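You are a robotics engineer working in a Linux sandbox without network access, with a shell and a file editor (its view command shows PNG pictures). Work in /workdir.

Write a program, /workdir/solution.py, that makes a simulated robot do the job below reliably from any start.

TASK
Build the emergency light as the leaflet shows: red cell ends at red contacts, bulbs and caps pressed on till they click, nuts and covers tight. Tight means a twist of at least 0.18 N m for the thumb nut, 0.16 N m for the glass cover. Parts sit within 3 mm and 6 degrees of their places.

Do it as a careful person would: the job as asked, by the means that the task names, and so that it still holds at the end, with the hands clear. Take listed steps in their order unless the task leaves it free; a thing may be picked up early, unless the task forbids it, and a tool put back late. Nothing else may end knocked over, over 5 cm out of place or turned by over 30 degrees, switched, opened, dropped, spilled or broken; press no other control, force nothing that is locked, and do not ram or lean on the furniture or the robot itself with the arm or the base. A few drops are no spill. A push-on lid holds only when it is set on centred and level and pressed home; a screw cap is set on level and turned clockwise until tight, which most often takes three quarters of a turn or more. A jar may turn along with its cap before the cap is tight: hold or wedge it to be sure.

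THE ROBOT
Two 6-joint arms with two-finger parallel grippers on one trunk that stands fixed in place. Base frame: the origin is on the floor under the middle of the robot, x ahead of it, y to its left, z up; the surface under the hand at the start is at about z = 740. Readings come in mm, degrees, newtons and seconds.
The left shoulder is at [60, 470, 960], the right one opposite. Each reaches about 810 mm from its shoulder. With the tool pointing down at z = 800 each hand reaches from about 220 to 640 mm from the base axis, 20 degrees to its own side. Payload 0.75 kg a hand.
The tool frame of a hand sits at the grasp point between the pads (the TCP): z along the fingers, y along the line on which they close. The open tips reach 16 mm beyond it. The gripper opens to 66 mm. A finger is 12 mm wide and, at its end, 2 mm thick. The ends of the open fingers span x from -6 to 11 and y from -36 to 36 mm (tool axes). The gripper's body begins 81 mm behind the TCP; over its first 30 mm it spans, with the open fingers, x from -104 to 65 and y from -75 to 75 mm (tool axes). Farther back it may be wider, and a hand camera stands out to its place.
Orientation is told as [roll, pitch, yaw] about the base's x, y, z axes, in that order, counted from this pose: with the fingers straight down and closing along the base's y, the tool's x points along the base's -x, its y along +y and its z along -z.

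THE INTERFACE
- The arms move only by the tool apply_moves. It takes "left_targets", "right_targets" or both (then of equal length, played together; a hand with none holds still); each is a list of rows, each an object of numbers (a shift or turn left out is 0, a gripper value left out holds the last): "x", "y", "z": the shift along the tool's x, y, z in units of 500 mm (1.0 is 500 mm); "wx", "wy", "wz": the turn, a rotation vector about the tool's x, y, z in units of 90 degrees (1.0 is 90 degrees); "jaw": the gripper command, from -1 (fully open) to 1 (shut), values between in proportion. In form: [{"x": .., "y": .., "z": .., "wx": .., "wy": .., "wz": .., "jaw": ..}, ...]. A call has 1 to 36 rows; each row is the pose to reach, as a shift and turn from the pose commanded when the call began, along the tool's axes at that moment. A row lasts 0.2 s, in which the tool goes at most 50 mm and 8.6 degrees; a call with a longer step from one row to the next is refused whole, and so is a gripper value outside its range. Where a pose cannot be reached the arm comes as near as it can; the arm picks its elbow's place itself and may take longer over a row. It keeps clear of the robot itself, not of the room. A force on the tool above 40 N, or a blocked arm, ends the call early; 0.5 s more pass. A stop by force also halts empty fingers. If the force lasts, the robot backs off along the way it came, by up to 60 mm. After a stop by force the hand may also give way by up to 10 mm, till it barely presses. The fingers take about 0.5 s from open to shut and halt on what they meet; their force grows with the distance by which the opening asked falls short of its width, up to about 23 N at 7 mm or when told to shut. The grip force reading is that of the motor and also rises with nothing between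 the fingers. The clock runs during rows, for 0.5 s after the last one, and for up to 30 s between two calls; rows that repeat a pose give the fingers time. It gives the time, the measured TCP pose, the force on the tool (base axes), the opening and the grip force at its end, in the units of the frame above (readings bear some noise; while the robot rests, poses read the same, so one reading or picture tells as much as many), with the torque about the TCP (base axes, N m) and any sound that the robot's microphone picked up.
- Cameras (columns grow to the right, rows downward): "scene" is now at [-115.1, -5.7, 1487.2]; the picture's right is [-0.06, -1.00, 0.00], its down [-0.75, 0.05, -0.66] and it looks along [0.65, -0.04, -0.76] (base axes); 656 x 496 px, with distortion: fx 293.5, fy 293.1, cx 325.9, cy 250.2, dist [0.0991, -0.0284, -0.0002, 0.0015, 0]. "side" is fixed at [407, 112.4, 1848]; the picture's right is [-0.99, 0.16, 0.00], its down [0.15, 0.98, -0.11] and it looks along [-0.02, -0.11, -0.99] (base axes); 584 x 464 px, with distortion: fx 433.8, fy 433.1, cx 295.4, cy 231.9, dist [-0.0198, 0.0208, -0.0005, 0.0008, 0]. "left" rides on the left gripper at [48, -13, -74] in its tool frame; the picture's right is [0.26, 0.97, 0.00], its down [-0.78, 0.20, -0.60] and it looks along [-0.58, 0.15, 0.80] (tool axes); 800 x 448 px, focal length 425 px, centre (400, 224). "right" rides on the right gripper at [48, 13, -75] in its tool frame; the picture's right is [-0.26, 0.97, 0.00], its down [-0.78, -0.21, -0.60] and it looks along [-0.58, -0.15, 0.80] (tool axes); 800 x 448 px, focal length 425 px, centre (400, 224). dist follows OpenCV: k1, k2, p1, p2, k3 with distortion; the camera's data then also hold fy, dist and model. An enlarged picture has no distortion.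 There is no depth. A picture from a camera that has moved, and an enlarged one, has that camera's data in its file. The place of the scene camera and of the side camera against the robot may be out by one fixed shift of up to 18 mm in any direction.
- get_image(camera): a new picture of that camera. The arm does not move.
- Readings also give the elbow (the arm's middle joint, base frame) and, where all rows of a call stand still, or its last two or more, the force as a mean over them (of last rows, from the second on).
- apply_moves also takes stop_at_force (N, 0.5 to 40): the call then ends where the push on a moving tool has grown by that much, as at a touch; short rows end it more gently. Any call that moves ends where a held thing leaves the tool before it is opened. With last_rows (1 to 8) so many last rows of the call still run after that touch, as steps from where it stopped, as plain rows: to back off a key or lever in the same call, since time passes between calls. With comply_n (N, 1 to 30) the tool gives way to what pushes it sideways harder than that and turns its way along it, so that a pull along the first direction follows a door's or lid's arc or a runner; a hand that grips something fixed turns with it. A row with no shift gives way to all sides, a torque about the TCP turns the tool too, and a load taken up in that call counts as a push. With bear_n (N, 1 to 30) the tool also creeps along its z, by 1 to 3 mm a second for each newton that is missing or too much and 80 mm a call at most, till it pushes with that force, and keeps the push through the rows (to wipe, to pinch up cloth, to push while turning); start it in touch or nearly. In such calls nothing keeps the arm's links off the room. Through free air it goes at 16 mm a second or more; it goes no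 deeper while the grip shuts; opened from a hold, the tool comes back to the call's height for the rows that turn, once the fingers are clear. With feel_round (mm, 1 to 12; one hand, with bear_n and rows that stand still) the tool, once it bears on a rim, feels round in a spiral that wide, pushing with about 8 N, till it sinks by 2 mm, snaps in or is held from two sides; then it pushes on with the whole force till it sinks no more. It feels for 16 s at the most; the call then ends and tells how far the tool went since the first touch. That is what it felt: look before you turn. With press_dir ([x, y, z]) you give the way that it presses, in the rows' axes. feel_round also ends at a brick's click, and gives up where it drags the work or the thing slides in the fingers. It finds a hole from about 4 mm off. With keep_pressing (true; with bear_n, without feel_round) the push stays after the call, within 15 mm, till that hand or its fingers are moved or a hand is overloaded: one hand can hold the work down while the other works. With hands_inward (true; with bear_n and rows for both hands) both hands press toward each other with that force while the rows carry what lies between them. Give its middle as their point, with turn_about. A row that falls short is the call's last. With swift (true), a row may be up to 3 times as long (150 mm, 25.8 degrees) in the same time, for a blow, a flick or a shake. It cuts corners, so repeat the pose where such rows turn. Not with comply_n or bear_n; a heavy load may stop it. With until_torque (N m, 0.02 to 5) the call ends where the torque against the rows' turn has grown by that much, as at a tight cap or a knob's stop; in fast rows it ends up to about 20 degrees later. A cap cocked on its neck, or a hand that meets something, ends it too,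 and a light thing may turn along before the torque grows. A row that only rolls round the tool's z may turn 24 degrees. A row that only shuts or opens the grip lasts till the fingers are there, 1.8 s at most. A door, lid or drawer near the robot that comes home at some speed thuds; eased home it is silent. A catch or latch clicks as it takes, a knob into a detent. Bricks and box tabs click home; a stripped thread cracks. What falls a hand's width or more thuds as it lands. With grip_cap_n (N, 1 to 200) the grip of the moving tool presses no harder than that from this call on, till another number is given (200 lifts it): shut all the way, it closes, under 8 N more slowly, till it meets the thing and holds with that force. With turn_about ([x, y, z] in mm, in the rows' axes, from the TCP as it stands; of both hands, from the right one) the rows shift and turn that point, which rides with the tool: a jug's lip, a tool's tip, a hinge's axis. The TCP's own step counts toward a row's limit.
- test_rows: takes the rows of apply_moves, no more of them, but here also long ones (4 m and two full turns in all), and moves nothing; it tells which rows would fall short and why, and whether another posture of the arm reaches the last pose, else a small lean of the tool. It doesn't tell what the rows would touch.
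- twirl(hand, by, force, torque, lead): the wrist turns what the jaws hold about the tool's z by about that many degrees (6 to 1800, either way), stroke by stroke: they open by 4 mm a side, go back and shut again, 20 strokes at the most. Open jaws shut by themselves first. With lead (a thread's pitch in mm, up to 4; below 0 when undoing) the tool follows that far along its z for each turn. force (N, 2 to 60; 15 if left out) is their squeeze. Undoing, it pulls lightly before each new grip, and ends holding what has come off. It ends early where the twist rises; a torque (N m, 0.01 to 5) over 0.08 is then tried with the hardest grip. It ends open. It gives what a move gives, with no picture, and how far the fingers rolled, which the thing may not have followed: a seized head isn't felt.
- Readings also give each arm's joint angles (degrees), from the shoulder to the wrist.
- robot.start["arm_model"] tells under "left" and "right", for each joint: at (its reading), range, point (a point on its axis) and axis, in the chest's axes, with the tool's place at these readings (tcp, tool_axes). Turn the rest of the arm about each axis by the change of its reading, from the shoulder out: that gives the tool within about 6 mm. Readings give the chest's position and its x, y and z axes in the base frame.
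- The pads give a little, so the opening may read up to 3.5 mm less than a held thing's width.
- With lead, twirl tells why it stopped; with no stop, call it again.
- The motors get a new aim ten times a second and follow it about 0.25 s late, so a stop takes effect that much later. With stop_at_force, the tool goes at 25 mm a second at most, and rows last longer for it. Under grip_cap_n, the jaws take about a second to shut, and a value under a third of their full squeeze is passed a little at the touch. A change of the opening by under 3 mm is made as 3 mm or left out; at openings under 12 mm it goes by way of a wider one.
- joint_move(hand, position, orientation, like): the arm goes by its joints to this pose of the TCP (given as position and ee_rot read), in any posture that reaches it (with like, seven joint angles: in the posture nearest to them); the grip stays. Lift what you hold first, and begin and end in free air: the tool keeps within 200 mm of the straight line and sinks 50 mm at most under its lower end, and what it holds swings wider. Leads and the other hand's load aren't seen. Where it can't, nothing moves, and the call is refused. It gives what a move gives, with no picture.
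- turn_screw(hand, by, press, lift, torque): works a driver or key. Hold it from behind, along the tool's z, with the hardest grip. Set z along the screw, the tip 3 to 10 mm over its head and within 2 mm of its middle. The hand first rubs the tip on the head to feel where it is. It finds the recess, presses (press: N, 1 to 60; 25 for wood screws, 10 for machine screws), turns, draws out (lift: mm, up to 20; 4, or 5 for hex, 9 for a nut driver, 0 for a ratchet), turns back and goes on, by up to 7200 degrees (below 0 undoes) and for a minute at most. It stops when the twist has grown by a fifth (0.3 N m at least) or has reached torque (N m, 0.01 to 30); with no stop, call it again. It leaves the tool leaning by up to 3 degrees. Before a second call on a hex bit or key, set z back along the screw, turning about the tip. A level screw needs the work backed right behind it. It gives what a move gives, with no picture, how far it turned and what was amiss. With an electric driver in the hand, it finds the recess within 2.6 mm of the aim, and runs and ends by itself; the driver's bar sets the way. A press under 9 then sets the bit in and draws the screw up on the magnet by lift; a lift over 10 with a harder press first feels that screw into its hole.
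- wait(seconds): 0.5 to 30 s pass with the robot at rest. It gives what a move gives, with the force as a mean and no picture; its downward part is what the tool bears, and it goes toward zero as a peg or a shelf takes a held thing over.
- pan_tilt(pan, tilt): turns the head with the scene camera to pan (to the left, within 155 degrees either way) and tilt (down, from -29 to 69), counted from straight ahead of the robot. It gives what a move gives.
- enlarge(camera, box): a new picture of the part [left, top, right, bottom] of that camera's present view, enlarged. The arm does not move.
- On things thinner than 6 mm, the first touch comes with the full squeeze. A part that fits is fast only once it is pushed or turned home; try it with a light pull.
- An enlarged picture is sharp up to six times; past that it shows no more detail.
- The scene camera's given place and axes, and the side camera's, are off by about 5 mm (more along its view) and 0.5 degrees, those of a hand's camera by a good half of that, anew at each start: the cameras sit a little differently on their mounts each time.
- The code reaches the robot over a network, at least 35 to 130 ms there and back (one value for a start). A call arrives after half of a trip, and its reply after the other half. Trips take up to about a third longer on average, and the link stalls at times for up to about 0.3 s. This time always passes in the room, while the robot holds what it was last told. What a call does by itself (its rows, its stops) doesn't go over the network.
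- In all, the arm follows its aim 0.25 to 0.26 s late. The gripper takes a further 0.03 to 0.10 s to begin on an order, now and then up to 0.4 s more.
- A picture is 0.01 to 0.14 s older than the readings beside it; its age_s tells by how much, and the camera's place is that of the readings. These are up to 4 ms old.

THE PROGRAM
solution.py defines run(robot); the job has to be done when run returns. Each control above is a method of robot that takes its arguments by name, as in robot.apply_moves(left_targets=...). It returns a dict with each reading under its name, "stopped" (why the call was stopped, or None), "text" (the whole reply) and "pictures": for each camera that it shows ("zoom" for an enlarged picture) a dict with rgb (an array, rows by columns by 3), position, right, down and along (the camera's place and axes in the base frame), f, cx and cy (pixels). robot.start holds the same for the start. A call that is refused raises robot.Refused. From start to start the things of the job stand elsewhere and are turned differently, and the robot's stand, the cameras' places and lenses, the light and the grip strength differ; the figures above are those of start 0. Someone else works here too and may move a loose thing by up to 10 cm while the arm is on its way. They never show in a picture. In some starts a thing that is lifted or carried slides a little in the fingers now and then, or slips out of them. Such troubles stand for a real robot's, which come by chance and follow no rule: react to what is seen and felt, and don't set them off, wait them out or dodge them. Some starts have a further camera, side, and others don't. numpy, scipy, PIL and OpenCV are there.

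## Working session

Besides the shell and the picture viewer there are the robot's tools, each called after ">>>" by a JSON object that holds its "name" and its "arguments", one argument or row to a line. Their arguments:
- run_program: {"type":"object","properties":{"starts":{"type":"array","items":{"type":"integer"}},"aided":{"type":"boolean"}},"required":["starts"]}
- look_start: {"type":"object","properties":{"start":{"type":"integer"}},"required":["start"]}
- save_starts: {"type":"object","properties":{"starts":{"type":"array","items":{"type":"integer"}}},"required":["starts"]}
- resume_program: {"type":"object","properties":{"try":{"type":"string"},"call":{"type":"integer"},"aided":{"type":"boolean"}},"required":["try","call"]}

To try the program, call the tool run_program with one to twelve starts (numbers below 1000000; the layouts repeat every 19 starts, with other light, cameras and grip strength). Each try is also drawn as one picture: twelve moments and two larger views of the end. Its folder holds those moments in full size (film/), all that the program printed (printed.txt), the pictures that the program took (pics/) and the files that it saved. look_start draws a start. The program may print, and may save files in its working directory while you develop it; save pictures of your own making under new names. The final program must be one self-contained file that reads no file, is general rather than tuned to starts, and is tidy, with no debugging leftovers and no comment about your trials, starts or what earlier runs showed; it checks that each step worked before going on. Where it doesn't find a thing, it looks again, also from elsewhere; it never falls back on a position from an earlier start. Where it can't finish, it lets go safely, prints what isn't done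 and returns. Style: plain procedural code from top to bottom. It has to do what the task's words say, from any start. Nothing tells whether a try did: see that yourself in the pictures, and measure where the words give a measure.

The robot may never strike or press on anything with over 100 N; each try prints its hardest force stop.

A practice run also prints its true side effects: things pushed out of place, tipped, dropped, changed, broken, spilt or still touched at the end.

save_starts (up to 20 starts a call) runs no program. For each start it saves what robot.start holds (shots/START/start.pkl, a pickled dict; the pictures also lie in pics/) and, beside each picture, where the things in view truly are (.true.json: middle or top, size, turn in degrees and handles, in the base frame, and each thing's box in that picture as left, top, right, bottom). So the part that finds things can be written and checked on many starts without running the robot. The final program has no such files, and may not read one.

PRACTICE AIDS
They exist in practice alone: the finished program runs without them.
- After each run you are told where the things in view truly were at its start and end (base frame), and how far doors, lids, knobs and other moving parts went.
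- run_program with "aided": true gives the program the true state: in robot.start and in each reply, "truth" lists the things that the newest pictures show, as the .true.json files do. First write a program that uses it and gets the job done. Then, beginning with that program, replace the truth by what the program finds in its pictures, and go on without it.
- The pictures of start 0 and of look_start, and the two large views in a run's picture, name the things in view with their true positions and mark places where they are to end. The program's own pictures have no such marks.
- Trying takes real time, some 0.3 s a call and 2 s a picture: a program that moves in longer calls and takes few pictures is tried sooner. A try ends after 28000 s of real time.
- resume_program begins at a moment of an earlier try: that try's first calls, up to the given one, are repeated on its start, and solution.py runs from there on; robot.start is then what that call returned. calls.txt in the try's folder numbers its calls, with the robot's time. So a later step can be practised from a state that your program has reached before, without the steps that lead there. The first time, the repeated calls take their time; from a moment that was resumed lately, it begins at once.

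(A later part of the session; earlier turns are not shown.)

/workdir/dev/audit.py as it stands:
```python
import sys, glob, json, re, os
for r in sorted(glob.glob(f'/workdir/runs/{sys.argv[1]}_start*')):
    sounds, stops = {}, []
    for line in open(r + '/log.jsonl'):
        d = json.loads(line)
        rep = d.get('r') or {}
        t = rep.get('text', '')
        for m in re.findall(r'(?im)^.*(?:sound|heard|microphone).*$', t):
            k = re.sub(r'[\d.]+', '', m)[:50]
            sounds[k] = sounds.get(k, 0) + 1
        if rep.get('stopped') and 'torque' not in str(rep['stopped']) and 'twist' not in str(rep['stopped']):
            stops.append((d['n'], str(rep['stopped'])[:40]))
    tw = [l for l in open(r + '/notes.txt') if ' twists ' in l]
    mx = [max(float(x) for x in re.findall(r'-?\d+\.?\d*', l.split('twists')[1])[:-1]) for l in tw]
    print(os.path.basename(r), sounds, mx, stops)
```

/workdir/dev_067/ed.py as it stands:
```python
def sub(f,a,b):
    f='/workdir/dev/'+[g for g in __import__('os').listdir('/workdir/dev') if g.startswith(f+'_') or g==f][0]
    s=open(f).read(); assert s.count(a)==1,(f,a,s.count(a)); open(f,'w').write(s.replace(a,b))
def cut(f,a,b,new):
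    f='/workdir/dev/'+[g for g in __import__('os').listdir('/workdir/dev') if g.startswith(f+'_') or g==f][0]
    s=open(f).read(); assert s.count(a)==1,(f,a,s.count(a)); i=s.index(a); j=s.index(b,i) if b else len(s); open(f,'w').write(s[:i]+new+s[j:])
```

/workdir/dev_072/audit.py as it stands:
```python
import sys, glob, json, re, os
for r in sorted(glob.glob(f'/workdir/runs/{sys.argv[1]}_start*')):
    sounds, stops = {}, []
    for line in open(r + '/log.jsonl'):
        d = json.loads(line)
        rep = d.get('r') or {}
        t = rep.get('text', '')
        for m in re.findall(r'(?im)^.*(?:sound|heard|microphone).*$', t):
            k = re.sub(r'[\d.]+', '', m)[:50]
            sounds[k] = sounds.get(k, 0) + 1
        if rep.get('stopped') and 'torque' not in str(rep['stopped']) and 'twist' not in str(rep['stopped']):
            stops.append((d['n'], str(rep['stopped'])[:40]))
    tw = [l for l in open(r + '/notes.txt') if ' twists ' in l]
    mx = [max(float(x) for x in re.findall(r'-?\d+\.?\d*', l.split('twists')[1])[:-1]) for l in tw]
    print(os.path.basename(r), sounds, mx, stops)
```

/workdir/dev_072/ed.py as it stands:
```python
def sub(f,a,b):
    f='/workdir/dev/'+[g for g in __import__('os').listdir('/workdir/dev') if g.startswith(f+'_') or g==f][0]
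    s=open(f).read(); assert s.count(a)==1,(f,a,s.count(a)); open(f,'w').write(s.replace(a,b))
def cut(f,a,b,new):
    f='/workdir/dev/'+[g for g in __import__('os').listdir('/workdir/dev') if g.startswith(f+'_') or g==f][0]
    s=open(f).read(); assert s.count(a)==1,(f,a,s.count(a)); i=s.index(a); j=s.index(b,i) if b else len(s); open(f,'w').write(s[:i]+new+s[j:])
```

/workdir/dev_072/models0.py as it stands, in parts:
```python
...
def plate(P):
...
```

>>> {"name": "run_program", "arguments": {
  "starts": [153,154,155,156,157,158,159,161,162,163,164,165]
}}

```text
start 153: the program ran to its end; ended at 1377 s after 822 calls; force stops 1, the hardest at 40 N; side effects: none; picture: runs/073_start153/film.png
truly, at the start (base frame, mm): emergency light housing middle [478.0, 46.0, 770.0], turned -89.0 degrees; battery cell middle [683.0, 334.0, 749.0], turned -18.0 degrees; battery cell middle [564.0, 333.0, 749.0], turned -71.0 degrees; battery cell middle [483.0, 309.0, 754.0], turned 3.0 degrees; battery cell middle [607.0, 246.0, 749.0], turned -139.0 degrees; charger module middle [409.0, 254.0, 754.0], turned -24.0 degrees; mains terminal middle [330.0, 414.0, 749.0], turned -162.0 degrees; surge module middle [344.0, 474.0, 752.0], turned -78.0 degrees; front plate middle [285.0, 72.0, 765.0], turned -97.0 degrees; spot reflector middle [277.0, -319.0, 757.0], turned 168.0 degrees; spot reflector middle [494.0, -348.0, 757.0], turned -72.0 degrees; thumb nut middle [320.0, 268.0, 752.0], turned -153.0 degrees; spot bulb middle [386.0, -156.0, 753.0], turned -83.0 degrees; glass cover middle [496.0, -169.0, 760.0], turned -69.0 degrees; thumb nut middle [238.0, 348.0, 752.0], turned -166.0 degrees; spot bulb middle [422.0, -253.0,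 753.0], turned -129.0 degrees
truly, at the end (base frame, mm): emergency light housing middle [415.0, 13.0, 770.0], turned -84.0 degrees; battery cell middle [410.0, 66.0, 761.0], turned -174.0 degrees; battery cell middle [413.0, 33.0, 761.0], turned 6.0 degrees; battery cell middle [406.0, 99.0, 761.0], turned 6.0 degrees; battery cell middle [417.0, 0.0, 761.0], turned -174.0 degrees; charger module middle [420.0, -33.0, 766.0], turned -84.0 degrees; mains terminal middle [398.0, -73.0, 761.0], turned 96.0 degrees; surge module middle [452.0, -66.0, 764.0], turned 96.0 degrees; front plate middle [415.0, 13.0, 797.0], turned -84.0 degrees; spot reflector middle [409.0, 75.0, 805.0], turned -22.0 degrees; spot reflector middle [422.0, -48.0, 805.0], turned -28.0 degrees; thumb nut middle [401.0, 142.0, 800.0], turned -165.0 degrees; spot bulb middle [422.0, -48.0, 801.0], turned -77.0 degrees; glass cover middle [422.0, -48.0, 808.0], turned 145.0 degrees; thumb nut middle [428.0, -116.0, 800.0], turned 4.0 degrees; spot bulb middle [408.0, 75.0, 801.0], turned -65.0 degrees
Trying again: something has slipped out of the left hand.
Trying again: the left hand has no proper hold of the cell.
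Trying again: something has slipped out of the left hand.
Trying again: the thumb nut has turned in the fingers.
The emergency light is built.

start 154: the program ran to its end; ended at 1331 s after 834 calls; force stops 0; side effects: none; picture: runs/073_start154/film.png
truly, at the start (base frame, mm): emergency light housing middle [456.0, 18.0, 770.0], turned -95.0 degrees; battery cell middle [540.0, 309.0, 749.0], turned -148.0 degrees; battery cell middle [449.0, 356.0, 754.0], turned -1.0 degrees; battery cell middle [448.0, 314.0, 754.0], turned -1.0 degrees; battery cell middle [558.0, 212.0, 749.0], turned 94.0 degrees; charger module middle [365.0, 413.0, 754.0], turned 173.0 degrees; mains terminal middle [350.0, 253.0, 749.0], turned 118.0 degrees; surge module middle [321.0, 354.0, 752.0], turned -98.0 degrees; front plate middle [245.0, 28.0, 765.0], turned -98.0 degrees; spot reflector middle [575.0, -169.0, 757.0], turned -129.0 degrees; spot reflector middle [281.0, -370.0, 757.0], turned 80.0 degrees; thumb nut middle [279.0, 228.0, 752.0], turned 68.0 degrees; spot bulb middle [388.0, -167.0, 753.0], turned -30.0 degrees; glass cover middle [402.0, -250.0, 760.0], turned 73.0 degrees; thumb nut middle [241.0, 357.0, 752.0], turned 114.0 degrees; spot bulb middle [286.0, -186.0, 753.0], turned -89.0 degrees
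truly, at the end (base frame, mm): emergency light housing middle [392.0, 81.0, 770.0], turned -94.0 degrees; battery cell middle [394.0, 133.0, 761.0], turned 176.0 degrees; battery cell middle [393.0, 100.0, 761.0], turned -4.0 degrees; battery cell middle [397.0, 166.0, 761.0], turned -4.0 degrees; battery cell middle [390.0, 68.0, 761.0], turned 176.0 degrees; charger module middle [388.0, 36.0, 766.0], turned -94.0 degrees; surge module middle [413.0, -3.0, 764.0], turned 86.0 degrees; front plate middle [391.0, 80.0, 797.0], turned -93.0 degrees; spot reflector middle [388.0, 19.0, 805.0], turned -101.0 degrees; spot reflector middle [395.0, 142.0, 805.0], turned -118.0 degrees; thumb nut middle [400.0, 211.0, 800.0], turned 29.0 degrees; spot bulb middle [395.0, 142.0, 801.0], turned -93.0 degrees; glass cover middle [388.0, 18.0, 808.0], turned 53.0 degrees; thumb nut middle [383.0, -49.0, 800.0], turned 171.0 degrees; spot bulb middle [388.0, 18.0, 801.0], turned -77.0 degrees; glass cover middle [395.0, 142.0, 808.0], turned -113.0 degrees
Trying again: the cell is not where it was.
Trying again: the thumb nut has turned in the fingers.
The emergency light is built.

start 155: the program ran to its end; ended at 1361 s after 810 calls; force stops 0; side effects: none; picture: runs/073_start155/film.png
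truly, at the start (base frame, mm): emergency light housing middle [425.0, -50.0, 770.0], turned -90.0 degrees; battery cell middle [367.0, 320.0, 749.0], turned -97.0 degrees; battery cell middle [218.0, 149.0, 749.0], turned 12.0 degrees; battery cell middle [465.0, 244.0, 754.0], turned 2.0 degrees; battery cell middle [467.0, 202.0, 754.0], turned 2.0 degrees; charger module middle [541.0, -23.0, 754.0], turned 92.0 degrees; mains terminal middle [523.0, 19.0, 749.0], turned -78.0 degrees; surge module middle [538.0, 221.0, 752.0], turned 27.0 degrees; front plate middle [273.0, -37.0, 765.0], turned -95.0 degrees; spot reflector middle [556.0, -118.0, 757.0], turned -171.0 degrees; spot reflector middle [318.0, -410.0, 757.0], turned 74.0 degrees; thumb nut middle [321.0, 152.0, 752.0], turned 75.0 degrees; spot bulb middle [369.0, -235.0, 753.0], turned -12.0 degrees; glass cover middle [529.0, -292.0, 760.0], turned -25.0 degrees; thumb nut middle [260.0, 206.0, 752.0], turned 104.0 degrees; spot bulb middle [444.0, -269.0, 753.0], turned -88.0 degrees
truly, at the end (base frame, mm): emergency light housing middle [380.0, -32.0, 770.0], turned -93.0 degrees; battery cell middle [382.0, 21.0, 761.0], turned 177.0 degrees; battery cell middle [380.0, -45.0, 761.0], turned 177.0 degrees; battery cell middle [381.0, -12.0, 761.0], turned -3.0 degrees; battery cell middle [385.0, 54.0, 761.0], turned -3.0 degrees; charger module middle [378.0, -78.0, 766.0], turned 87.0 degrees; mains terminal middle [351.0, -114.0, 761.0], turned 87.0 degrees; surge module middle [405.0, -116.0, 764.0], turned 87.0 degrees; front plate middle [380.0, -33.0, 797.0], turned -92.0 degrees; spot reflector middle [383.0, 29.0, 805.0], turned -158.0 degrees; spot reflector middle [378.0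, -96.0, 805.0], turned 117.0 degrees; thumb nut middle [386.0, 98.0, 800.0], turned 70.0 degrees; spot bulb middle [383.0, 29.0, 801.0], turned 1.0 degrees; glass cover middle [383.0, 29.0, 808.0], turned -150.0 degrees; thumb nut middle [374.0, -162.0, 800.0], turned -42.0 degrees; spot bulb middle [378.0, -95.0, 801.0], turned -61.0 degrees
Trying again: the cell is not where it was.
The emergency light is built.

start 156: the program ran to its end; ended at 1692 s after 861 calls; force stops 0; side effects: none; picture: runs/073_start156/film.png
truly, at the start (base frame, mm): emergency light housing middle [484.0, 87.0, 770.0], turned -88.0 degrees; battery cell middle [427.0, 463.0, 749.0], turned -94.0 degrees; battery cell middle [490.0, 357.0, 754.0], turned 7.0 degrees; battery cell middle [496.0, 315.0, 754.0], turned 7.0 degrees; battery cell middle [414.0, 281.0, 749.0], turned -75.0 degrees; charger module middle [532.0, 511.0, 754.0], turned 62.0 degrees; mains terminal middle [272.0, 443.0, 749.0], turned 51.0 degrees; surge module middle [349.0, 407.0, 752.0], turned -66.0 degrees; front plate middle [311.0, 109.0, 765.0], turned -93.0 degrees; spot reflector middle [472.0, -110.0, 757.0], turned -166.0 degrees; spot reflector middle [255.0, -263.0, 757.0], turned -136.0 degrees; thumb nut middle [401.0, 385.0, 752.0], turned 14.0 degrees; spot bulb middle [359.0, -74.0, 753.0], turned -134.0 degrees; glass cover middle [566.0, -127.0, 760.0], turned -69.0 degrees; thumb nut middle [330.0, 317.0, 752.0], turned -95.0 degrees; spot bulb middle [383.0, -139.0, 753.0], turned -139.0 degrees
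truly, at the end (base frame, mm): emergency light housing middle [439.0, 112.0, 770.0], turned -88.0 degrees; battery cell middle [438.0, 164.0, 761.0], turned -178.0 degrees; battery cell middle [438.0, 131.0, 761.0], turned 2.0 degrees; battery cell middle [437.0, 198.0, 761.0], turned 2.0 degrees; battery cell middle [439.0, 98.0, 761.0], turned -178.0 degrees; charger module middle [441.0, 65.0, 766.0], turned 92.0 degrees; mains terminal middle [416.0, 28.0, 761.0], turned -88.0 degrees; surge module middle [470.0, 29.0, 764.0], turned 92.0 degrees; front plate middle [440.0, 112.0, 797.0], turned -88.0 degrees; spot reflector middle [442.0, 50.0, 805.0], turned -165.0 degrees; spot reflector middle [438.0, 173.0, 805.0], turned 142.0 degrees; thumb nut middle [443.0, -18.0, 800.0], turned 94.0 degrees; spot bulb middle [438.0, 174.0, 801.0], turned -117.0 degrees; glass cover middle [442.0, 50.0, 808.0], turned -58.0 degrees; thumb nut middle [435.0, 242.0, 800.0], turned -123.0 degrees; spot bulb middle [442.0, 50.0, 801.0], turned 177.0 degrees
Trying again: the thumb nut has turned in the fingers.
The emergency light is built.

start 157: the program ran to its end; ended at 1396 s after 817 calls; force stops 0; side effects: none; picture: runs/073_start157/film.png
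truly, at the start (base frame, mm): emergency light housing middle [416.0, 4.0, 770.0], turned -90.0 degrees; battery cell middle [576.0, 342.0, 749.0], turned 63.0 degrees; battery cell middle [463.0, 289.0, 754.0], turned 9.0 degrees; battery cell middle [470.0, 248.0, 754.0], turned 9.0 degrees; battery cell middle [539.0, 232.0, 749.0], turned -73.0 degrees; charger module middle [324.0, 207.0, 754.0], turned 161.0 degrees; mains terminal middle [386.0, 259.0, 749.0], turned -8.0 degrees; surge module middle [249.0, 299.0, 752.0], turned -29.0 degrees; front plate middle [234.0, -50.0, 765.0], turned -97.0 degrees; spot reflector middle [265.0, -336.0, 757.0], turned 53.0 degrees; spot reflector middle [493.0, -322.0, 757.0], turned -40.0 degrees; thumb nut middle [324.0, 276.0, 752.0], turned -89.0 degrees; spot bulb middle [357.0, -222.0, 753.0], turned 70.0 degrees; glass cover middle [569.0, -231.0, 760.0], turned -31.0 degrees; thumb nut middle [344.0, 355.0, 752.0], turned -160.0 degrees; spot bulb middle [338.0, -297.0, 753.0], turned 144.0 degrees
truly, at the end (base frame, mm): emergency light housing middle [361.0, -30.0, 770.0], turned -93.0 degrees; battery cell middle [363.0, 23.0, 761.0], turned 177.0 degrees; battery cell middle [362.0, -9.0, 761.0], turned -3.0 degrees; battery cell middle [365.0, 56.0, 761.0], turned -3.0 degrees; battery cell middle [360.0, -42.0, 761.0], turned 177.0 degrees; charger module middle [358.0, -75.0, 766.0], turned -93.0 degrees; mains terminal middle [331.0, -111.0, 761.0], turned -93.0 degrees; surge module middle [385.0, -113.0, 764.0], turned -93.0 degrees; front plate middle [361.0, -30.0, 797.0], turned -93.0 degrees; spot reflector middle [364.0, 33.0, 805.0], turned -160.0 degrees; spot reflector middle [358.0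, -91.0, 805.0], turned -178.0 degrees; thumb nut middle [355.0, -160.0, 800.0], turned 103.0 degrees; spot bulb middle [363.0, 32.0, 801.0], turned 67.0 degrees; glass cover middle [363.0, 32.0, 808.0], turned -179.0 degrees; thumb nut middle [367.0, 100.0, 800.0], turned 168.0 degrees; spot bulb middle [358.0, -92.0, 801.0], turned 156.0 degrees
Trying again: the thumb nut is not where it was.
The emergency light is built.

start 158: the program ran to its end; ended at 1902 s after 1148 calls; force stops 0; side effects: none; picture: runs/073_start158/film.png
truly, at the start (base frame, mm): emergency light housing middle [516.0, 120.0, 770.0], turned -89.0 degrees; battery cell middle [560.0, 438.0, 754.0], turned -9.0 degrees; battery cell middle [741.0, 378.0, 749.0], turned -79.0 degrees; battery cell middle [547.0, 355.0, 754.0], turned -9.0 degrees; battery cell middle [631.0, 295.0, 749.0], turned 100.0 degrees; charger module middle [423.0, 375.0, 754.0], turned 22.0 degrees; mains terminal middle [301.0, 533.0, 749.0], turned -155.0 degrees; surge module middle [551.0, 573.0, 752.0], turned -119.0 degrees; front plate middle [334.0, 134.0, 765.0], turned -86.0 degrees; spot reflector middle [545.0, -233.0, 757.0], turned 93.0 degrees; spot reflector middle [438.0, -292.0, 757.0], turned 148.0 degrees; thumb nut middle [479.0, 325.0, 752.0], turned -108.0 degrees; spot bulb middle [350.0, -53.0, 753.0], turned 176.0 degrees; glass cover middle [599.0, -128.0, 760.0], turned -175.0 degrees; thumb nut middle [365.0, 388.0, 752.0], turned -111.0 degrees; spot bulb middle [466.0, -135.0, 753.0], turned 14.0 degrees
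truly, at the end (base frame, mm): emergency light housing middle [469.0, 142.0, 770.0], turned -97.0 degrees; battery cell middle [472.0, 162.0, 761.0], turned -7.0 degrees; battery cell middle [468.0, 129.0, 761.0], turned 173.0 degrees; battery cell middle [480.0, 228.0, 761.0], turned -7.0 degrees; battery cell middle [477.0, 194.0, 761.0], turned 173.0 degrees; charger module middle [463.0, 96.0, 766.0], turned 83.0 degrees; mains terminal middle [433.0, 63.0, 761.0], turned -97.0 degrees; surge module middle [487.0, 56.0, 764.0], turned -97.0 degrees; front plate middle [468.0, 143.0, 797.0], turned -97.0 degrees; spot reflector middle [461.0, 81.0, 805.0], turned 151.0 degrees; spot reflector middle [477.0, 204.0, 805.0], turned -166.0 degrees; thumb nut middle [452.0, 13.0, 800.0], turned -112.0 degrees; spot bulb middle [460.0, 81.0, 801.0], turned -146.0 degrees; glass cover middle [476.0, 204.0, 808.0], turned 40.0 degrees; thumb nut middle [486.0, 271.0, 800.0], turned 52.0 degrees; spot bulb middle [476.0, 204.0, 801.0], turned 51.0 degrees
Trying again: something has slipped out of the left hand.
Trying again: the left hand has no proper hold of the cell.
Trying again: the left hand has no proper hold of the charger module.
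Trying again: something has slipped out of the left hand.
Trying again: the thumb nut has turned in the fingers.
Trying again: the thumb nut has turned in the fingers.
Trying again: something has slipped out of the right hand.
The emergency light is built.

start 159: the program ran to its end; ended at 1346 s after 799 calls; force stops 0; side effects: none; picture: runs/073_start159/film.png
truly, at the start (base frame, mm): emergency light housing middle [439.0, 115.0, 770.0], turned -80.0 degrees; battery cell middle [383.0, 486.0, 749.0], turned 79.0 degrees; battery cell middle [388.0, 380.0, 749.0], turned 105.0 degrees; battery cell middle [531.0, 362.0, 749.0], turned -120.0 degrees; battery cell middle [450.0, 312.0, 754.0], turned 0.0 degrees; charger module middle [314.0, 473.0, 754.0], turned 87.0 degrees; mains terminal middle [244.0, 537.0, 749.0], turned -79.0 degrees; surge module middle [232.0, 354.0, 752.0], turned 179.0 degrees; front plate middle [252.0, 98.0, 765.0], turned -88.0 degrees; spot reflector middle [481.0, -94.0, 757.0], turned -135.0 degrees; spot reflector middle [205.0, -243.0, 757.0], turned -159.0 degrees; thumb nut middle [334.0, 335.0, 752.0], turned 61.0 degrees; spot bulb middle [411.0, -80.0, 753.0], turned -157.0 degrees; glass cover middle [563.0, -142.0, 760.0], turned -80.0 degrees; thumb nut middle [282.0, 340.0, 752.0], turned -34.0 degrees; spot bulb middle [298.0, -103.0, 753.0], turned -96.0 degrees
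truly, at the end (base frame, mm): emergency light housing middle [367.0, 149.0, 770.0], turned -77.0 degrees; battery cell middle [363.0, 168.0, 761.0], turned 13.0 degrees; battery cell middle [355.0, 200.0, 761.0], turned -167.0 degrees; battery cell middle [371.0, 136.0, 761.0], turned -167.0 degrees; battery cell middle [348.0, 232.0, 761.0], turned 13.0 degrees; charger module middle [378.0, 104.0, 766.0], turned 103.0 degrees; mains terminal middle [361.0, 62.0, 761.0], turned -77.0 degrees; surge module middle [413.0, 74.0, 764.0], turned -77.0 degrees; front plate middle [366.0, 149.0, 797.0], turned -77.0 degrees; spot reflector middle [381.0, 89.0, 805.0], turned -123.0 degrees; spot reflector middle [351.0, 210.0, 805.0], turned -84.0 degrees; thumb nut middle [338.0, 275.0, 800.0], turned 41.0 degrees; spot bulb middle [352.0, 210.0, 801.0], turned -115.0 degrees; glass cover middle [352.0, 210.0, 808.0], turned 117.0 degrees; thumb nut middle [396.0, 22.0, 800.0], turned 125.0 degrees; spot bulb middle [380.0, 89.0, 801.0], turned -83.0 degrees
The emergency light is built.

start 161: the program ran to its end; ended at 1505 s after 912 calls; force stops 0; side effects: none; picture: runs/073_start161/film.png
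truly, at the start (base frame, mm): emergency light housing middle [514.0, 32.0, 770.0], turned -92.0 degrees; battery cell middle [641.0, 353.0, 749.0], turned 125.0 degrees; battery cell middle [527.0, 395.0, 754.0], turned -14.0 degrees; battery cell middle [517.0, 354.0, 754.0], turned -14.0 degrees; battery cell middle [610.0, 209.0, 749.0], turned -14.0 degrees; charger module middle [409.0, 339.0, 754.0], turned 36.0 degrees; mains terminal middle [613.0, 265.0, 749.0], turned -89.0 degrees; surge module middle [492.0, 220.0, 752.0], turned 156.0 degrees; front plate middle [340.0, 30.0, 765.0], turned -99.0 degrees; spot reflector middle [533.0, -351.0, 757.0], turned 9.0 degrees; spot reflector middle [717.0, -234.0, 757.0], turned -14.0 degrees; thumb nut middle [381.0, 234.0, 752.0], turned -75.0 degrees; spot bulb middle [569.0, -174.0, 753.0], turned 99.0 degrees; glass cover middle [648.0, -115.0, 760.0], turned -107.0 degrees; thumb nut middle [289.0, 276.0, 752.0], turned -70.0 degrees; spot bulb middle [450.0, -231.0, 753.0], turned -1.0 degrees
truly, at the end (base frame, mm): emergency light housing middle [468.0, -160.0, 770.0], turned -78.0 degrees; battery cell middle [472.0, -172.0, 761.0], turned -168.0 degrees; battery cell middle [451.0, -76.0, 761.0], turned 12.0 degrees; battery cell middle [458.0, -108.0, 761.0], turned -168.0 degrees; battery cell middle [465.0, -140.0, 761.0], turned 12.0 degrees; charger module middle [478.0, -205.0, 766.0], turned 102.0 degrees; mains terminal middle [460.0, -247.0, 761.0], turned 102.0 degrees; surge module middle [513.0, -236.0, 764.0], turned 102.0 degrees; front plate middle [468.0, -162.0, 797.0], turned -78.0 degrees; spot reflector middle [481.0, -221.0, 805.0], turned 0.0 degrees; spot reflector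 middle [455.0, -100.0, 805.0], turned -61.0 degrees; thumb nut middle [495.0, -288.0, 800.0], turned 176.0 degrees; spot bulb middle [455.0, -101.0, 801.0], turned 117.0 degrees; glass cover middle [455.0, -101.0, 808.0], turned 157.0 degrees; thumb nut middle [441.0, -33.0, 800.0], turned -76.0 degrees; spot bulb middle [481.0, -222.0, 801.0], turned 10.0 degrees
Trying again: the bulb is not where it was.
Trying again: the glass cover has turned in the fingers.
The emergency light is built.

start 162: the program ran to its end; ended at 1460 s after 892 calls; force stops 0; side effects: none; picture: runs/073_start162/film.png
truly, at the start (base frame, mm): emergency light housing middle [522.0, 56.0, 770.0], turned 92.0 degrees; battery cell middle [472.0, 385.0, 754.0], turned 5.0 degrees; battery cell middle [572.0, 405.0, 749.0], turned 161.0 degrees; battery cell middle [574.0, 306.0, 749.0], turned -64.0 degrees; battery cell middle [484.0, 260.0, 754.0], turned 5.0 degrees; charger module middle [514.0, 526.0, 754.0], turned 157.0 degrees; mains terminal middle [430.0, 471.0, 749.0], turned 161.0 degrees; surge module middle [375.0, 200.0, 752.0], turned -157.0 degrees; front plate middle [296.0, 14.0, 765.0], turned -84.0 degrees; spot reflector middle [276.0, -324.0, 757.0], turned 118.0 degrees; spot reflector middle [512.0, -306.0, 757.0], turned -91.0 degrees; thumb nut middle [320.0, 255.0, 752.0], turned -105.0 degrees; spot bulb middle [507.0, -133.0, 753.0], turned -122.0 degrees; glass cover middle [575.0, -138.0, 760.0], turned -174.0 degrees; thumb nut middle [380.0, 369.0, 752.0], turned 160.0 degrees; spot bulb middle [420.0, -258.0, 753.0], turned 2.0 degrees
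truly, at the end (base frame, mm): emergency light housing middle [417.0, 115.0, 770.0], turned 91.0 degrees; battery cell middle [419.0, 29.0, 761.0], turned -179.0 degrees; battery cell middle [418.0, 95.0, 761.0], turned -179.0 degrees; battery cell middle [418.0, 128.0, 761.0], turned 1.0 degrees; battery cell middle [419.0, 62.0, 761.0], turned 1.0 degrees; charger module middle [417.0, 161.0, 766.0], turned 91.0 degrees; mains terminal middle [443.0, 198.0, 761.0], turned 91.0 degrees; surge module middle [389.0, 198.0, 764.0], turned 91.0 degrees; front plate middle [418.0, 114.0, 797.0], turned 91.0 degrees; spot reflector middle [417.0, 176.0, 805.0], turned -174.0 degrees; spot reflector middle [418.0, 52.0, 805.0], turned -85.0 degrees; thumb nut middle [416.0, 245.0, 800.0], turned 160.0 degrees; spot bulb middle [418.0, 52.0, 801.0], turned -107.0 degrees; glass cover middle [417.0, 176.0, 808.0], turned -63.0 degrees; thumb nut middle [419.0, -15.0, 800.0], turned 99.0 degrees; spot bulb middle [417.0, 176.0, 801.0], turned 48.0 degrees
The emergency light is built.

start 163: the program ran to its end; ended at 1424 s after 776 calls; force stops 0; side effects: none; picture: runs/073_start163/film.png
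truly, at the start (base frame, mm): emergency light housing middle [464.0, -49.0, 770.0], turned -90.0 degrees; battery cell middle [508.0, 414.0, 749.0], turned -96.0 degrees; battery cell middle [663.0, 239.0, 749.0], turned -125.0 degrees; battery cell middle [503.0, 197.0, 754.0], turned -10.0 degrees; battery cell middle [496.0, 156.0, 754.0], turned -10.0 degrees; charger module middle [610.0, 128.0, 754.0], turned -9.0 degrees; mains terminal middle [375.0, 163.0, 749.0], turned -147.0 degrees; surge module middle [405.0, 338.0, 752.0], turned -163.0 degrees; front plate middle [288.0, -35.0, 765.0], turned -83.0 degrees; spot reflector middle [616.0, -9.0, 757.0], turned -104.0 degrees; spot reflector middle [606.0, -380.0, 757.0], turned -85.0 degrees; thumb nut middle [320.0, 159.0, 752.0], turned 45.0 degrees; spot bulb middle [427.0, -229.0, 753.0], turned -154.0 degrees; glass cover middle [528.0, -319.0, 760.0], turned -11.0 degrees; thumb nut middle [266.0, 264.0, 752.0], turned -52.0 degrees; spot bulb middle [430.0, -319.0, 753.0], turned 68.0 degrees
truly, at the end (base frame, mm): emergency light housing middle [447.0, -138.0, 770.0], turned -90.0 degrees; battery cell middle [447.0, -85.0, 761.0], turned 180.0 degrees; battery cell middle [447.0, -151.0, 761.0], turned 180.0 degrees; battery cell middle [448.0, -52.0, 761.0], turned 0.0 degrees; battery cell middle [448.0, -118.0, 761.0], turned 0.0 degrees; charger module middle [447.0, -184.0, 766.0], turned 90.0 degrees; mains terminal middle [420.0, -221.0, 761.0], turned 90.0 degrees; surge module middle [474.0, -221.0, 764.0], turned 90.0 degrees; front plate middle [448.0, -139.0, 797.0], turned -90.0 degrees; spot reflector middle [449.0, -77.0, 805.0], turned 74.0 degrees; spot reflector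 middle [447.0, -201.0, 805.0], turned -70.0 degrees; thumb nut middle [446.0, -268.0, 800.0], turned 33.0 degrees; spot bulb middle [448.0, -77.0, 801.0], turned -154.0 degrees; glass cover middle [448.0, -77.0, 808.0], turned 92.0 degrees; thumb nut middle [447.0, -8.0, 800.0], turned -70.0 degrees; spot bulb middle [448.0, -201.0, 801.0], turned 80.0 degrees
Trying again: something has slipped out of the left hand.
The emergency light is built.

start 164: the program ran to its end; ended at 1302 s after 792 calls; force stops 0; side effects: none; picture: runs/073_start164/film.png
truly, at the start (base frame, mm): emergency light housing middle [473.0, 102.0, 770.0], turned -90.0 degrees; battery cell middle [437.0, 425.0, 749.0], turned 93.0 degrees; battery cell middle [509.0, 412.0, 754.0], turned -7.0 degrees; battery cell middle [611.0, 320.0, 749.0], turned 152.0 degrees; battery cell middle [590.0, 242.0, 749.0], turned -68.0 degrees; charger module middle [358.0, 481.0, 754.0], turned 139.0 degrees; mains terminal middle [396.0, 329.0, 749.0], turned 155.0 degrees; surge module middle [575.0, 146.0, 752.0], turned 178.0 degrees; front plate middle [300.0, 73.0, 765.0], turned -91.0 degrees; spot reflector middle [579.0, 3.0, 757.0], turned 163.0 degrees; spot reflector middle [447.0, -265.0, 757.0], turned -26.0 degrees; thumb nut middle [360.0, 244.0, 752.0], turned -91.0 degrees; spot bulb middle [403.0, -90.0, 753.0], turned -14.0 degrees; glass cover middle [524.0, -109.0, 760.0], turned -135.0 degrees; thumb nut middle [282.0, 302.0, 752.0], turned 50.0 degrees; spot bulb middle [387.0, -174.0, 753.0], turned 47.0 degrees
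truly, at the end (base frame, mm): emergency light housing middle [443.0, 162.0, 770.0], turned -101.0 degrees; battery cell middle [453.0, 214.0, 761.0], turned 169.0 degrees; battery cell middle [447.0, 182.0, 761.0], turned -11.0 degrees; battery cell middle [460.0, 246.0, 761.0], turned -11.0 degrees; battery cell middle [441.0, 150.0, 761.0], turned 169.0 degrees; charger module middle [434.0, 117.0, 766.0], turned 78.0 degrees; mains terminal middle [402.0, 86.0, 761.0], turned 79.0 degrees; surge module middle [454.0, 76.0, 764.0], turned 79.0 degrees; front plate middle [443.0, 161.0, 797.0], turned -101.0 degrees; spot reflector middle [455.0, 221.0, 805.0], turned -148.0 degrees; spot reflector middle [432.0, 101.0, 805.0], turned -173.0 degrees; thumb nut middle [468.0, 290.0, 800.0], turned -104.0 degrees; spot bulb middle [431.0, 100.0, 801.0], turned 6.0 degrees; glass cover middle [456.0, 222.0, 808.0], turned 38.0 degrees; thumb nut middle [417.0, 35.0, 800.0], turned 21.0 degrees; spot bulb middle [456.0, 222.0, 801.0], turned 82.0 degrees
Trying again: the cell is not where it was.
Trying again: the cell has turned in the fingers.
The emergency light is built.

start 165: the program ran to its end; ended at 1297 s after 772 calls; force stops 4, the hardest at 40 N; side effects: none; picture: runs/073_start165/film.png
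truly, at the start (base frame, mm): emergency light housing middle [464.0, 30.0, 770.0], turned -92.0 degrees; battery cell middle [500.0, 388.0, 754.0], turned 0.0 degrees; battery cell middle [500.0, 346.0, 754.0], turned 0.0 degrees; battery cell middle [500.0, 304.0, 754.0], turned 0.0 degrees; battery cell middle [576.0, 250.0, 749.0], turned -118.0 degrees; charger module middle [420.0, 258.0, 754.0], turned 172.0 degrees; mains terminal middle [421.0, 341.0, 749.0], turned 147.0 degrees; surge module middle [267.0, 256.0, 752.0], turned 175.0 degrees; front plate middle [284.0, 26.0, 765.0], turned -93.0 degrees; spot reflector middle [544.0, -183.0, 757.0], turned 14.0 degrees; spot reflector middle [403.0, -343.0, 757.0], turned 162.0 degrees; thumb nut middle [324.0, 223.0, 752.0], turned -111.0 degrees; spot bulb middle [387.0, -174.0, 753.0], turned -152.0 degrees; glass cover middle [636.0, -160.0, 760.0], turned -178.0 degrees; thumb nut middle [266.0, 366.0, 752.0], turned -54.0 degrees; spot bulb middle [353.0, -231.0, 753.0], turned 97.0 degrees
truly, at the end (base frame, mm): emergency light housing middle [414.0, -19.0, 770.0], turned -89.0 degrees; battery cell middle [414.0, 1.0, 761.0], turned 1.0 degrees; battery cell middle [413.0, 67.0, 761.0], turned 0.0 degrees; battery cell middle [415.0, -32.0, 761.0], turned -179.0 degrees; battery cell middle [413.0, 34.0, 761.0], turned -180.0 degrees; charger module middle [415.0, -65.0, 766.0], turned -89.0 degrees; mains terminal middle [389.0, -102.0, 761.0], turned -89.0 degrees; surge module middle [443.0, -101.0, 764.0], turned 91.0 degrees; front plate middle [414.0, -18.0, 797.0], turned -89.0 degrees; spot reflector middle [416.0, -80.0, 805.0], turned 61.0 degrees; spot reflector middle [413.0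, 44.0, 805.0], turned 133.0 degrees; thumb nut middle [412.0, 111.0, 800.0], turned -171.0 degrees; spot bulb middle [414.0, 44.0, 801.0], turned -171.0 degrees; glass cover middle [414.0, 44.0, 808.0], turned 24.0 degrees; thumb nut middle [415.0, -149.0, 800.0], turned 94.0 degrees; spot bulb middle [415.0, -80.0, 801.0], turned 128.0 degrees
Trying again: the thumb nut has turned in the fingers.
The emergency light is built.
```

```bash
cd /workdir && grep -n "Whether the housing has room" -A3 -B3 dev/p7_plan.py && cat dev/strip.py && cat dev/mk.sh
```

```text
272-
273-
274-def slides_freely(shift, ignore, urgent):
275:    """Whether the housing has room all along a shift, and leaves room to lift the plate. If urgent, its ears may pass over things."""
276-    walls = [*product(np.linspace(-115, 115, 24), (-60, 60), (5, 14)), *product((-115, 115), np.linspace(-60, 60, 13), (5, 14))]
277-    rim = np.array(walls + list(product((-142, -128, 128, 142), (-12, 0, 12), (31,) if urgent else (5, 14))))
278-    length = np.linalg.norm(shift)
"""Builds the final file from the parts: drops note() lines, then reports what is left unused."""
import ast, glob, re, sys
src = ''.join(open(f).read() for f in sorted(glob.glob('/workdir/dev/p[0-9]_*.py')))
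lines = [l for l in src.split('\n') if not re.match(r'\s*note\(', l) and not l.endswith('# dev')]
out = '\n'.join(lines)
import io, tokenize
LIMIT = 130
def wrap_once(text):
    rows = text.split('\n'); stack = []; cands = {}; prev = None
    for t in tokenize.generate_tokens(io.StringIO(text).readline):
        r, c = t.start
        if stack and len(rows[r - 1]) > LIMIT and prev is not None and prev.end[0] == r and prev.end[1] < c:
            rank = 0 if t.string in ('for', 'if') and prev.string not in ('(', '[') else 0.3 if prev.string == ',' else 0.5 if t.string in ('and', 'or', 'else') else 1 if t.string in '+-*&|' and t.type == tokenize.OP else None
            col = stack[-1]
            if rank is not None and prev.end[1] <= LIMIT and col + len(rows[r - 1]) - c <= LIMIT and c - col > 8:
                cands.setdefault(r, []).append((len(stack) + rank + abs(len(rows[r - 1]) - c - 45) / 150, c, col))
        if t.type == tokenize.OP and t.string in '([{': stack.append(c + 1)
        elif t.type == tokenize.OP and t.string in ')]}': stack.pop()
        prev = t
    for r in sorted(cands, reverse=True):
        _, c, col = min(cands[r]); rows[r - 1] = rows[r - 1][:c].rstrip() + '\n' + ' ' * col + rows[r - 1][c:]
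    return '\n'.join(rows)
wrapped = wrap_once(out)
assert ast.dump(ast.parse(wrapped)) == ast.dump(ast.parse(out))
if '-v' in sys.argv:
    import difflib
    print('\n'.join(l[1:] for l in difflib.unified_diff(out.split('\n'), wrapped.split('\n'), n=0, lineterm='') if l.startswith('+')))
out = wrapped; lines = out.split('\n')
for l in lines:
    if len(l) > LIMIT: print('LONG', l)
assert 'note(' not in out
tree = ast.parse(out)
loads = {n.id for n in ast.walk(tree) if isinstance(n, ast.Name) and isinstance(n.ctx, ast.Load)}
for n in tree.body:
    names = [n.name] if isinstance(n, (ast.FunctionDef, ast.ClassDef)) else [m.id for t in getattr(n, 'targets', []) for m in ast.walk(t) if isinstance(m, ast.Name)]
    for name in names:
        if name not in loads and name != 'run': print('unused global', name)
    if isinstance(n, ast.FunctionDef):
        st = {m.id for m in ast.walk(n) if isinstance(m, ast.Name) and isinstance(m.ctx, ast.Store)} | {a.arg for m in ast.walk(n) if isinstance(m, ast.arguments) for a in m.args}
        ld = {m.id for m in ast.walk(n) if isinstance(m, ast.Name) and isinstance(m.ctx, ast.Load)}
        if st - ld - {'_'}: print('unused in', n.name, st - ld - {'_'})
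import builtins
stores = {n.id for n in ast.walk(tree) if isinstance(n, ast.Name) and isinstance(n.ctx, ast.Store)} | {n.name for n in ast.walk(tree) if isinstance(n, (ast.FunctionDef, ast.ClassDef, ast.ExceptHandler))} | {a.arg for a in ast.walk(tree) if isinstance(a, ast.arg)} | {(a.asname or a.name) for a in ast.walk(tree) if isinstance(a, ast.alias)}
print('undefined', loads - stores - set(dir(builtins)))
print(len(lines), 'lines; longest', sorted(map(len, lines))[-5:], 'over 140:', sum(len(l) > 140 for l in lines), 'over 130:', sum(len(l) > 130 for l in lines), 'over 120:', sum(len(l) > 120 for l in lines))
open('/workdir/final.py', 'w').write(out)
cd /workdir; cat dev/p[0-9]_*.py dev/harness.py dev/$1.py > solution.py; python -m pyflakes solution.py 2>/dev/null | head; python -c "import ast;ast.parse(open('/workdir/solution.py').read())"
```

```bash
cd /workdir && export OMP_NUM_THREADS=1 && python dev/audit.py 073
```

```text
073_start153 {'heard: snap': 4} [35.0, 31.0, 28.0, 34.7] [(123, 'stopped in row 1 (left hand): the held t'), (165, 'stopped in row 1 (left hand): the held t'), (594, 'stopped in row 2 (right hand): the force')]
073_start154 {'heard: snap': 4} [32.0, 31.0, 12.3, 28.3, 29.0] []
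073_start155 {'heard: snap': 4} [35.7, 28.3, 33.3, 30.7] []
073_start156 {'heard: snap': 4} [28.0, 28.3, 30.3, 27.7] []
073_start157 {'heard: snap': 4} [32.3, 27.0, 34.0, 29.0] []
073_start158 {'heard: snap': 4} [11.3, 33.0, 29.3, 37.0, 27.7] [(77, 'stopped in row 4 (left hand): the held t'), (560, 'stopped in row 4 (left hand): the held t'), (1051, 'stopped in row 4 (right hand): the held ')]
073_start159 {'heard: snap': 4} [36.0, 29.3, 34.3, 30.0] [(228, 'stopped in row 3 (left hand): it sank an')]
073_start161 {'heard: snap': 4} [29.0, 17.3, 34.3, 41.7, 30.0] []
073_start162 {'heard: snap': 4} [28.3, 30.0, 13.7, 14.3, 34.3, 32.7] []
073_start163 {'heard: snap': 4} [29.0, 28.7, 29.0, 33.7] [(382, 'stopped in row 4 (left hand): the held t')]
073_start164 {'heard: snap': 4} [29.7, 28.3, 26.3, 35.3] []
073_start165 {'heard: snap': 4} [30.0, 30.0, 27.3, 28.0] [(481, 'stopped in row 4 (right hand): the force'), (482, 'stopped in row 5 (right hand): the force'), (483, 'stopped in row 5 (right hand): the force'), (484, 'stopped in row 5 (right hand): the force'), (588, 'stopped in row 3 (right hand): it sank a')]
```

```bash
cd /workdir && export OMP_NUM_THREADS=1 && python - <<'E'
exec(open('/workdir/dev/ed.py').read())
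sub('p7','"""Whether the housing has room all along a shift, and leaves room to lift the plate. If urgent, its ears may pass over things."""','"""Whether the housing has room all along a shift and leaves room to lift the plate. If urgent, its ears may pass things."""')
E
python dev/strip.py && cp final.py solution.py && cp final.py final_074.py && wc solution.py && python -m pyflakes solution.py; grep -n -i "start\b\|trial\|debug\|earlier run\|open(" solution.py | head -20
```

```text
undefined set()
2329 lines; longest [129, 130, 130, 130, 130] over 140: 0 over 130: 0 over 120: 97
  2328  15207 114679 solution.py
255:    start = tool(hand)
256:    change = gap_between(T, start)
260:        q = joints_for(hand, nudged(start, change * (i + 1) / count))
322:    world.update(robot=robot, scene=robot.start['pictures']['scene'], scene_shift=np.zeros(3), things=[],
324:    take_reading(robot.start)
326:        picture = robot.start['pictures'][hand]
954:    start = tool(hand)
958:                      for poses in ([middle], [start, T], [start, middle, T])]
1129:    base, start, tries, fits = support(), support()['pose'], [], []
1131:        move_work(frame(turn(z=yaw), pivot) @ frame(p=-pivot) @ start)
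1136:    move_work(start)
1784:        start = shifted(guess, depth * rise * sightline / np.linalg.norm(sightline))
1785:        T, quality, _ = fit([dict(view, plain=0.6)], kind['solids'], start, others,
2011:    q, start = joints(hand), tool(hand)
2013:        if world['clicks'] == clicks and np.linalg.norm(gap_between(tool(hand), start)[:3]) < 5:
python3.13: No module named pyflakes
```

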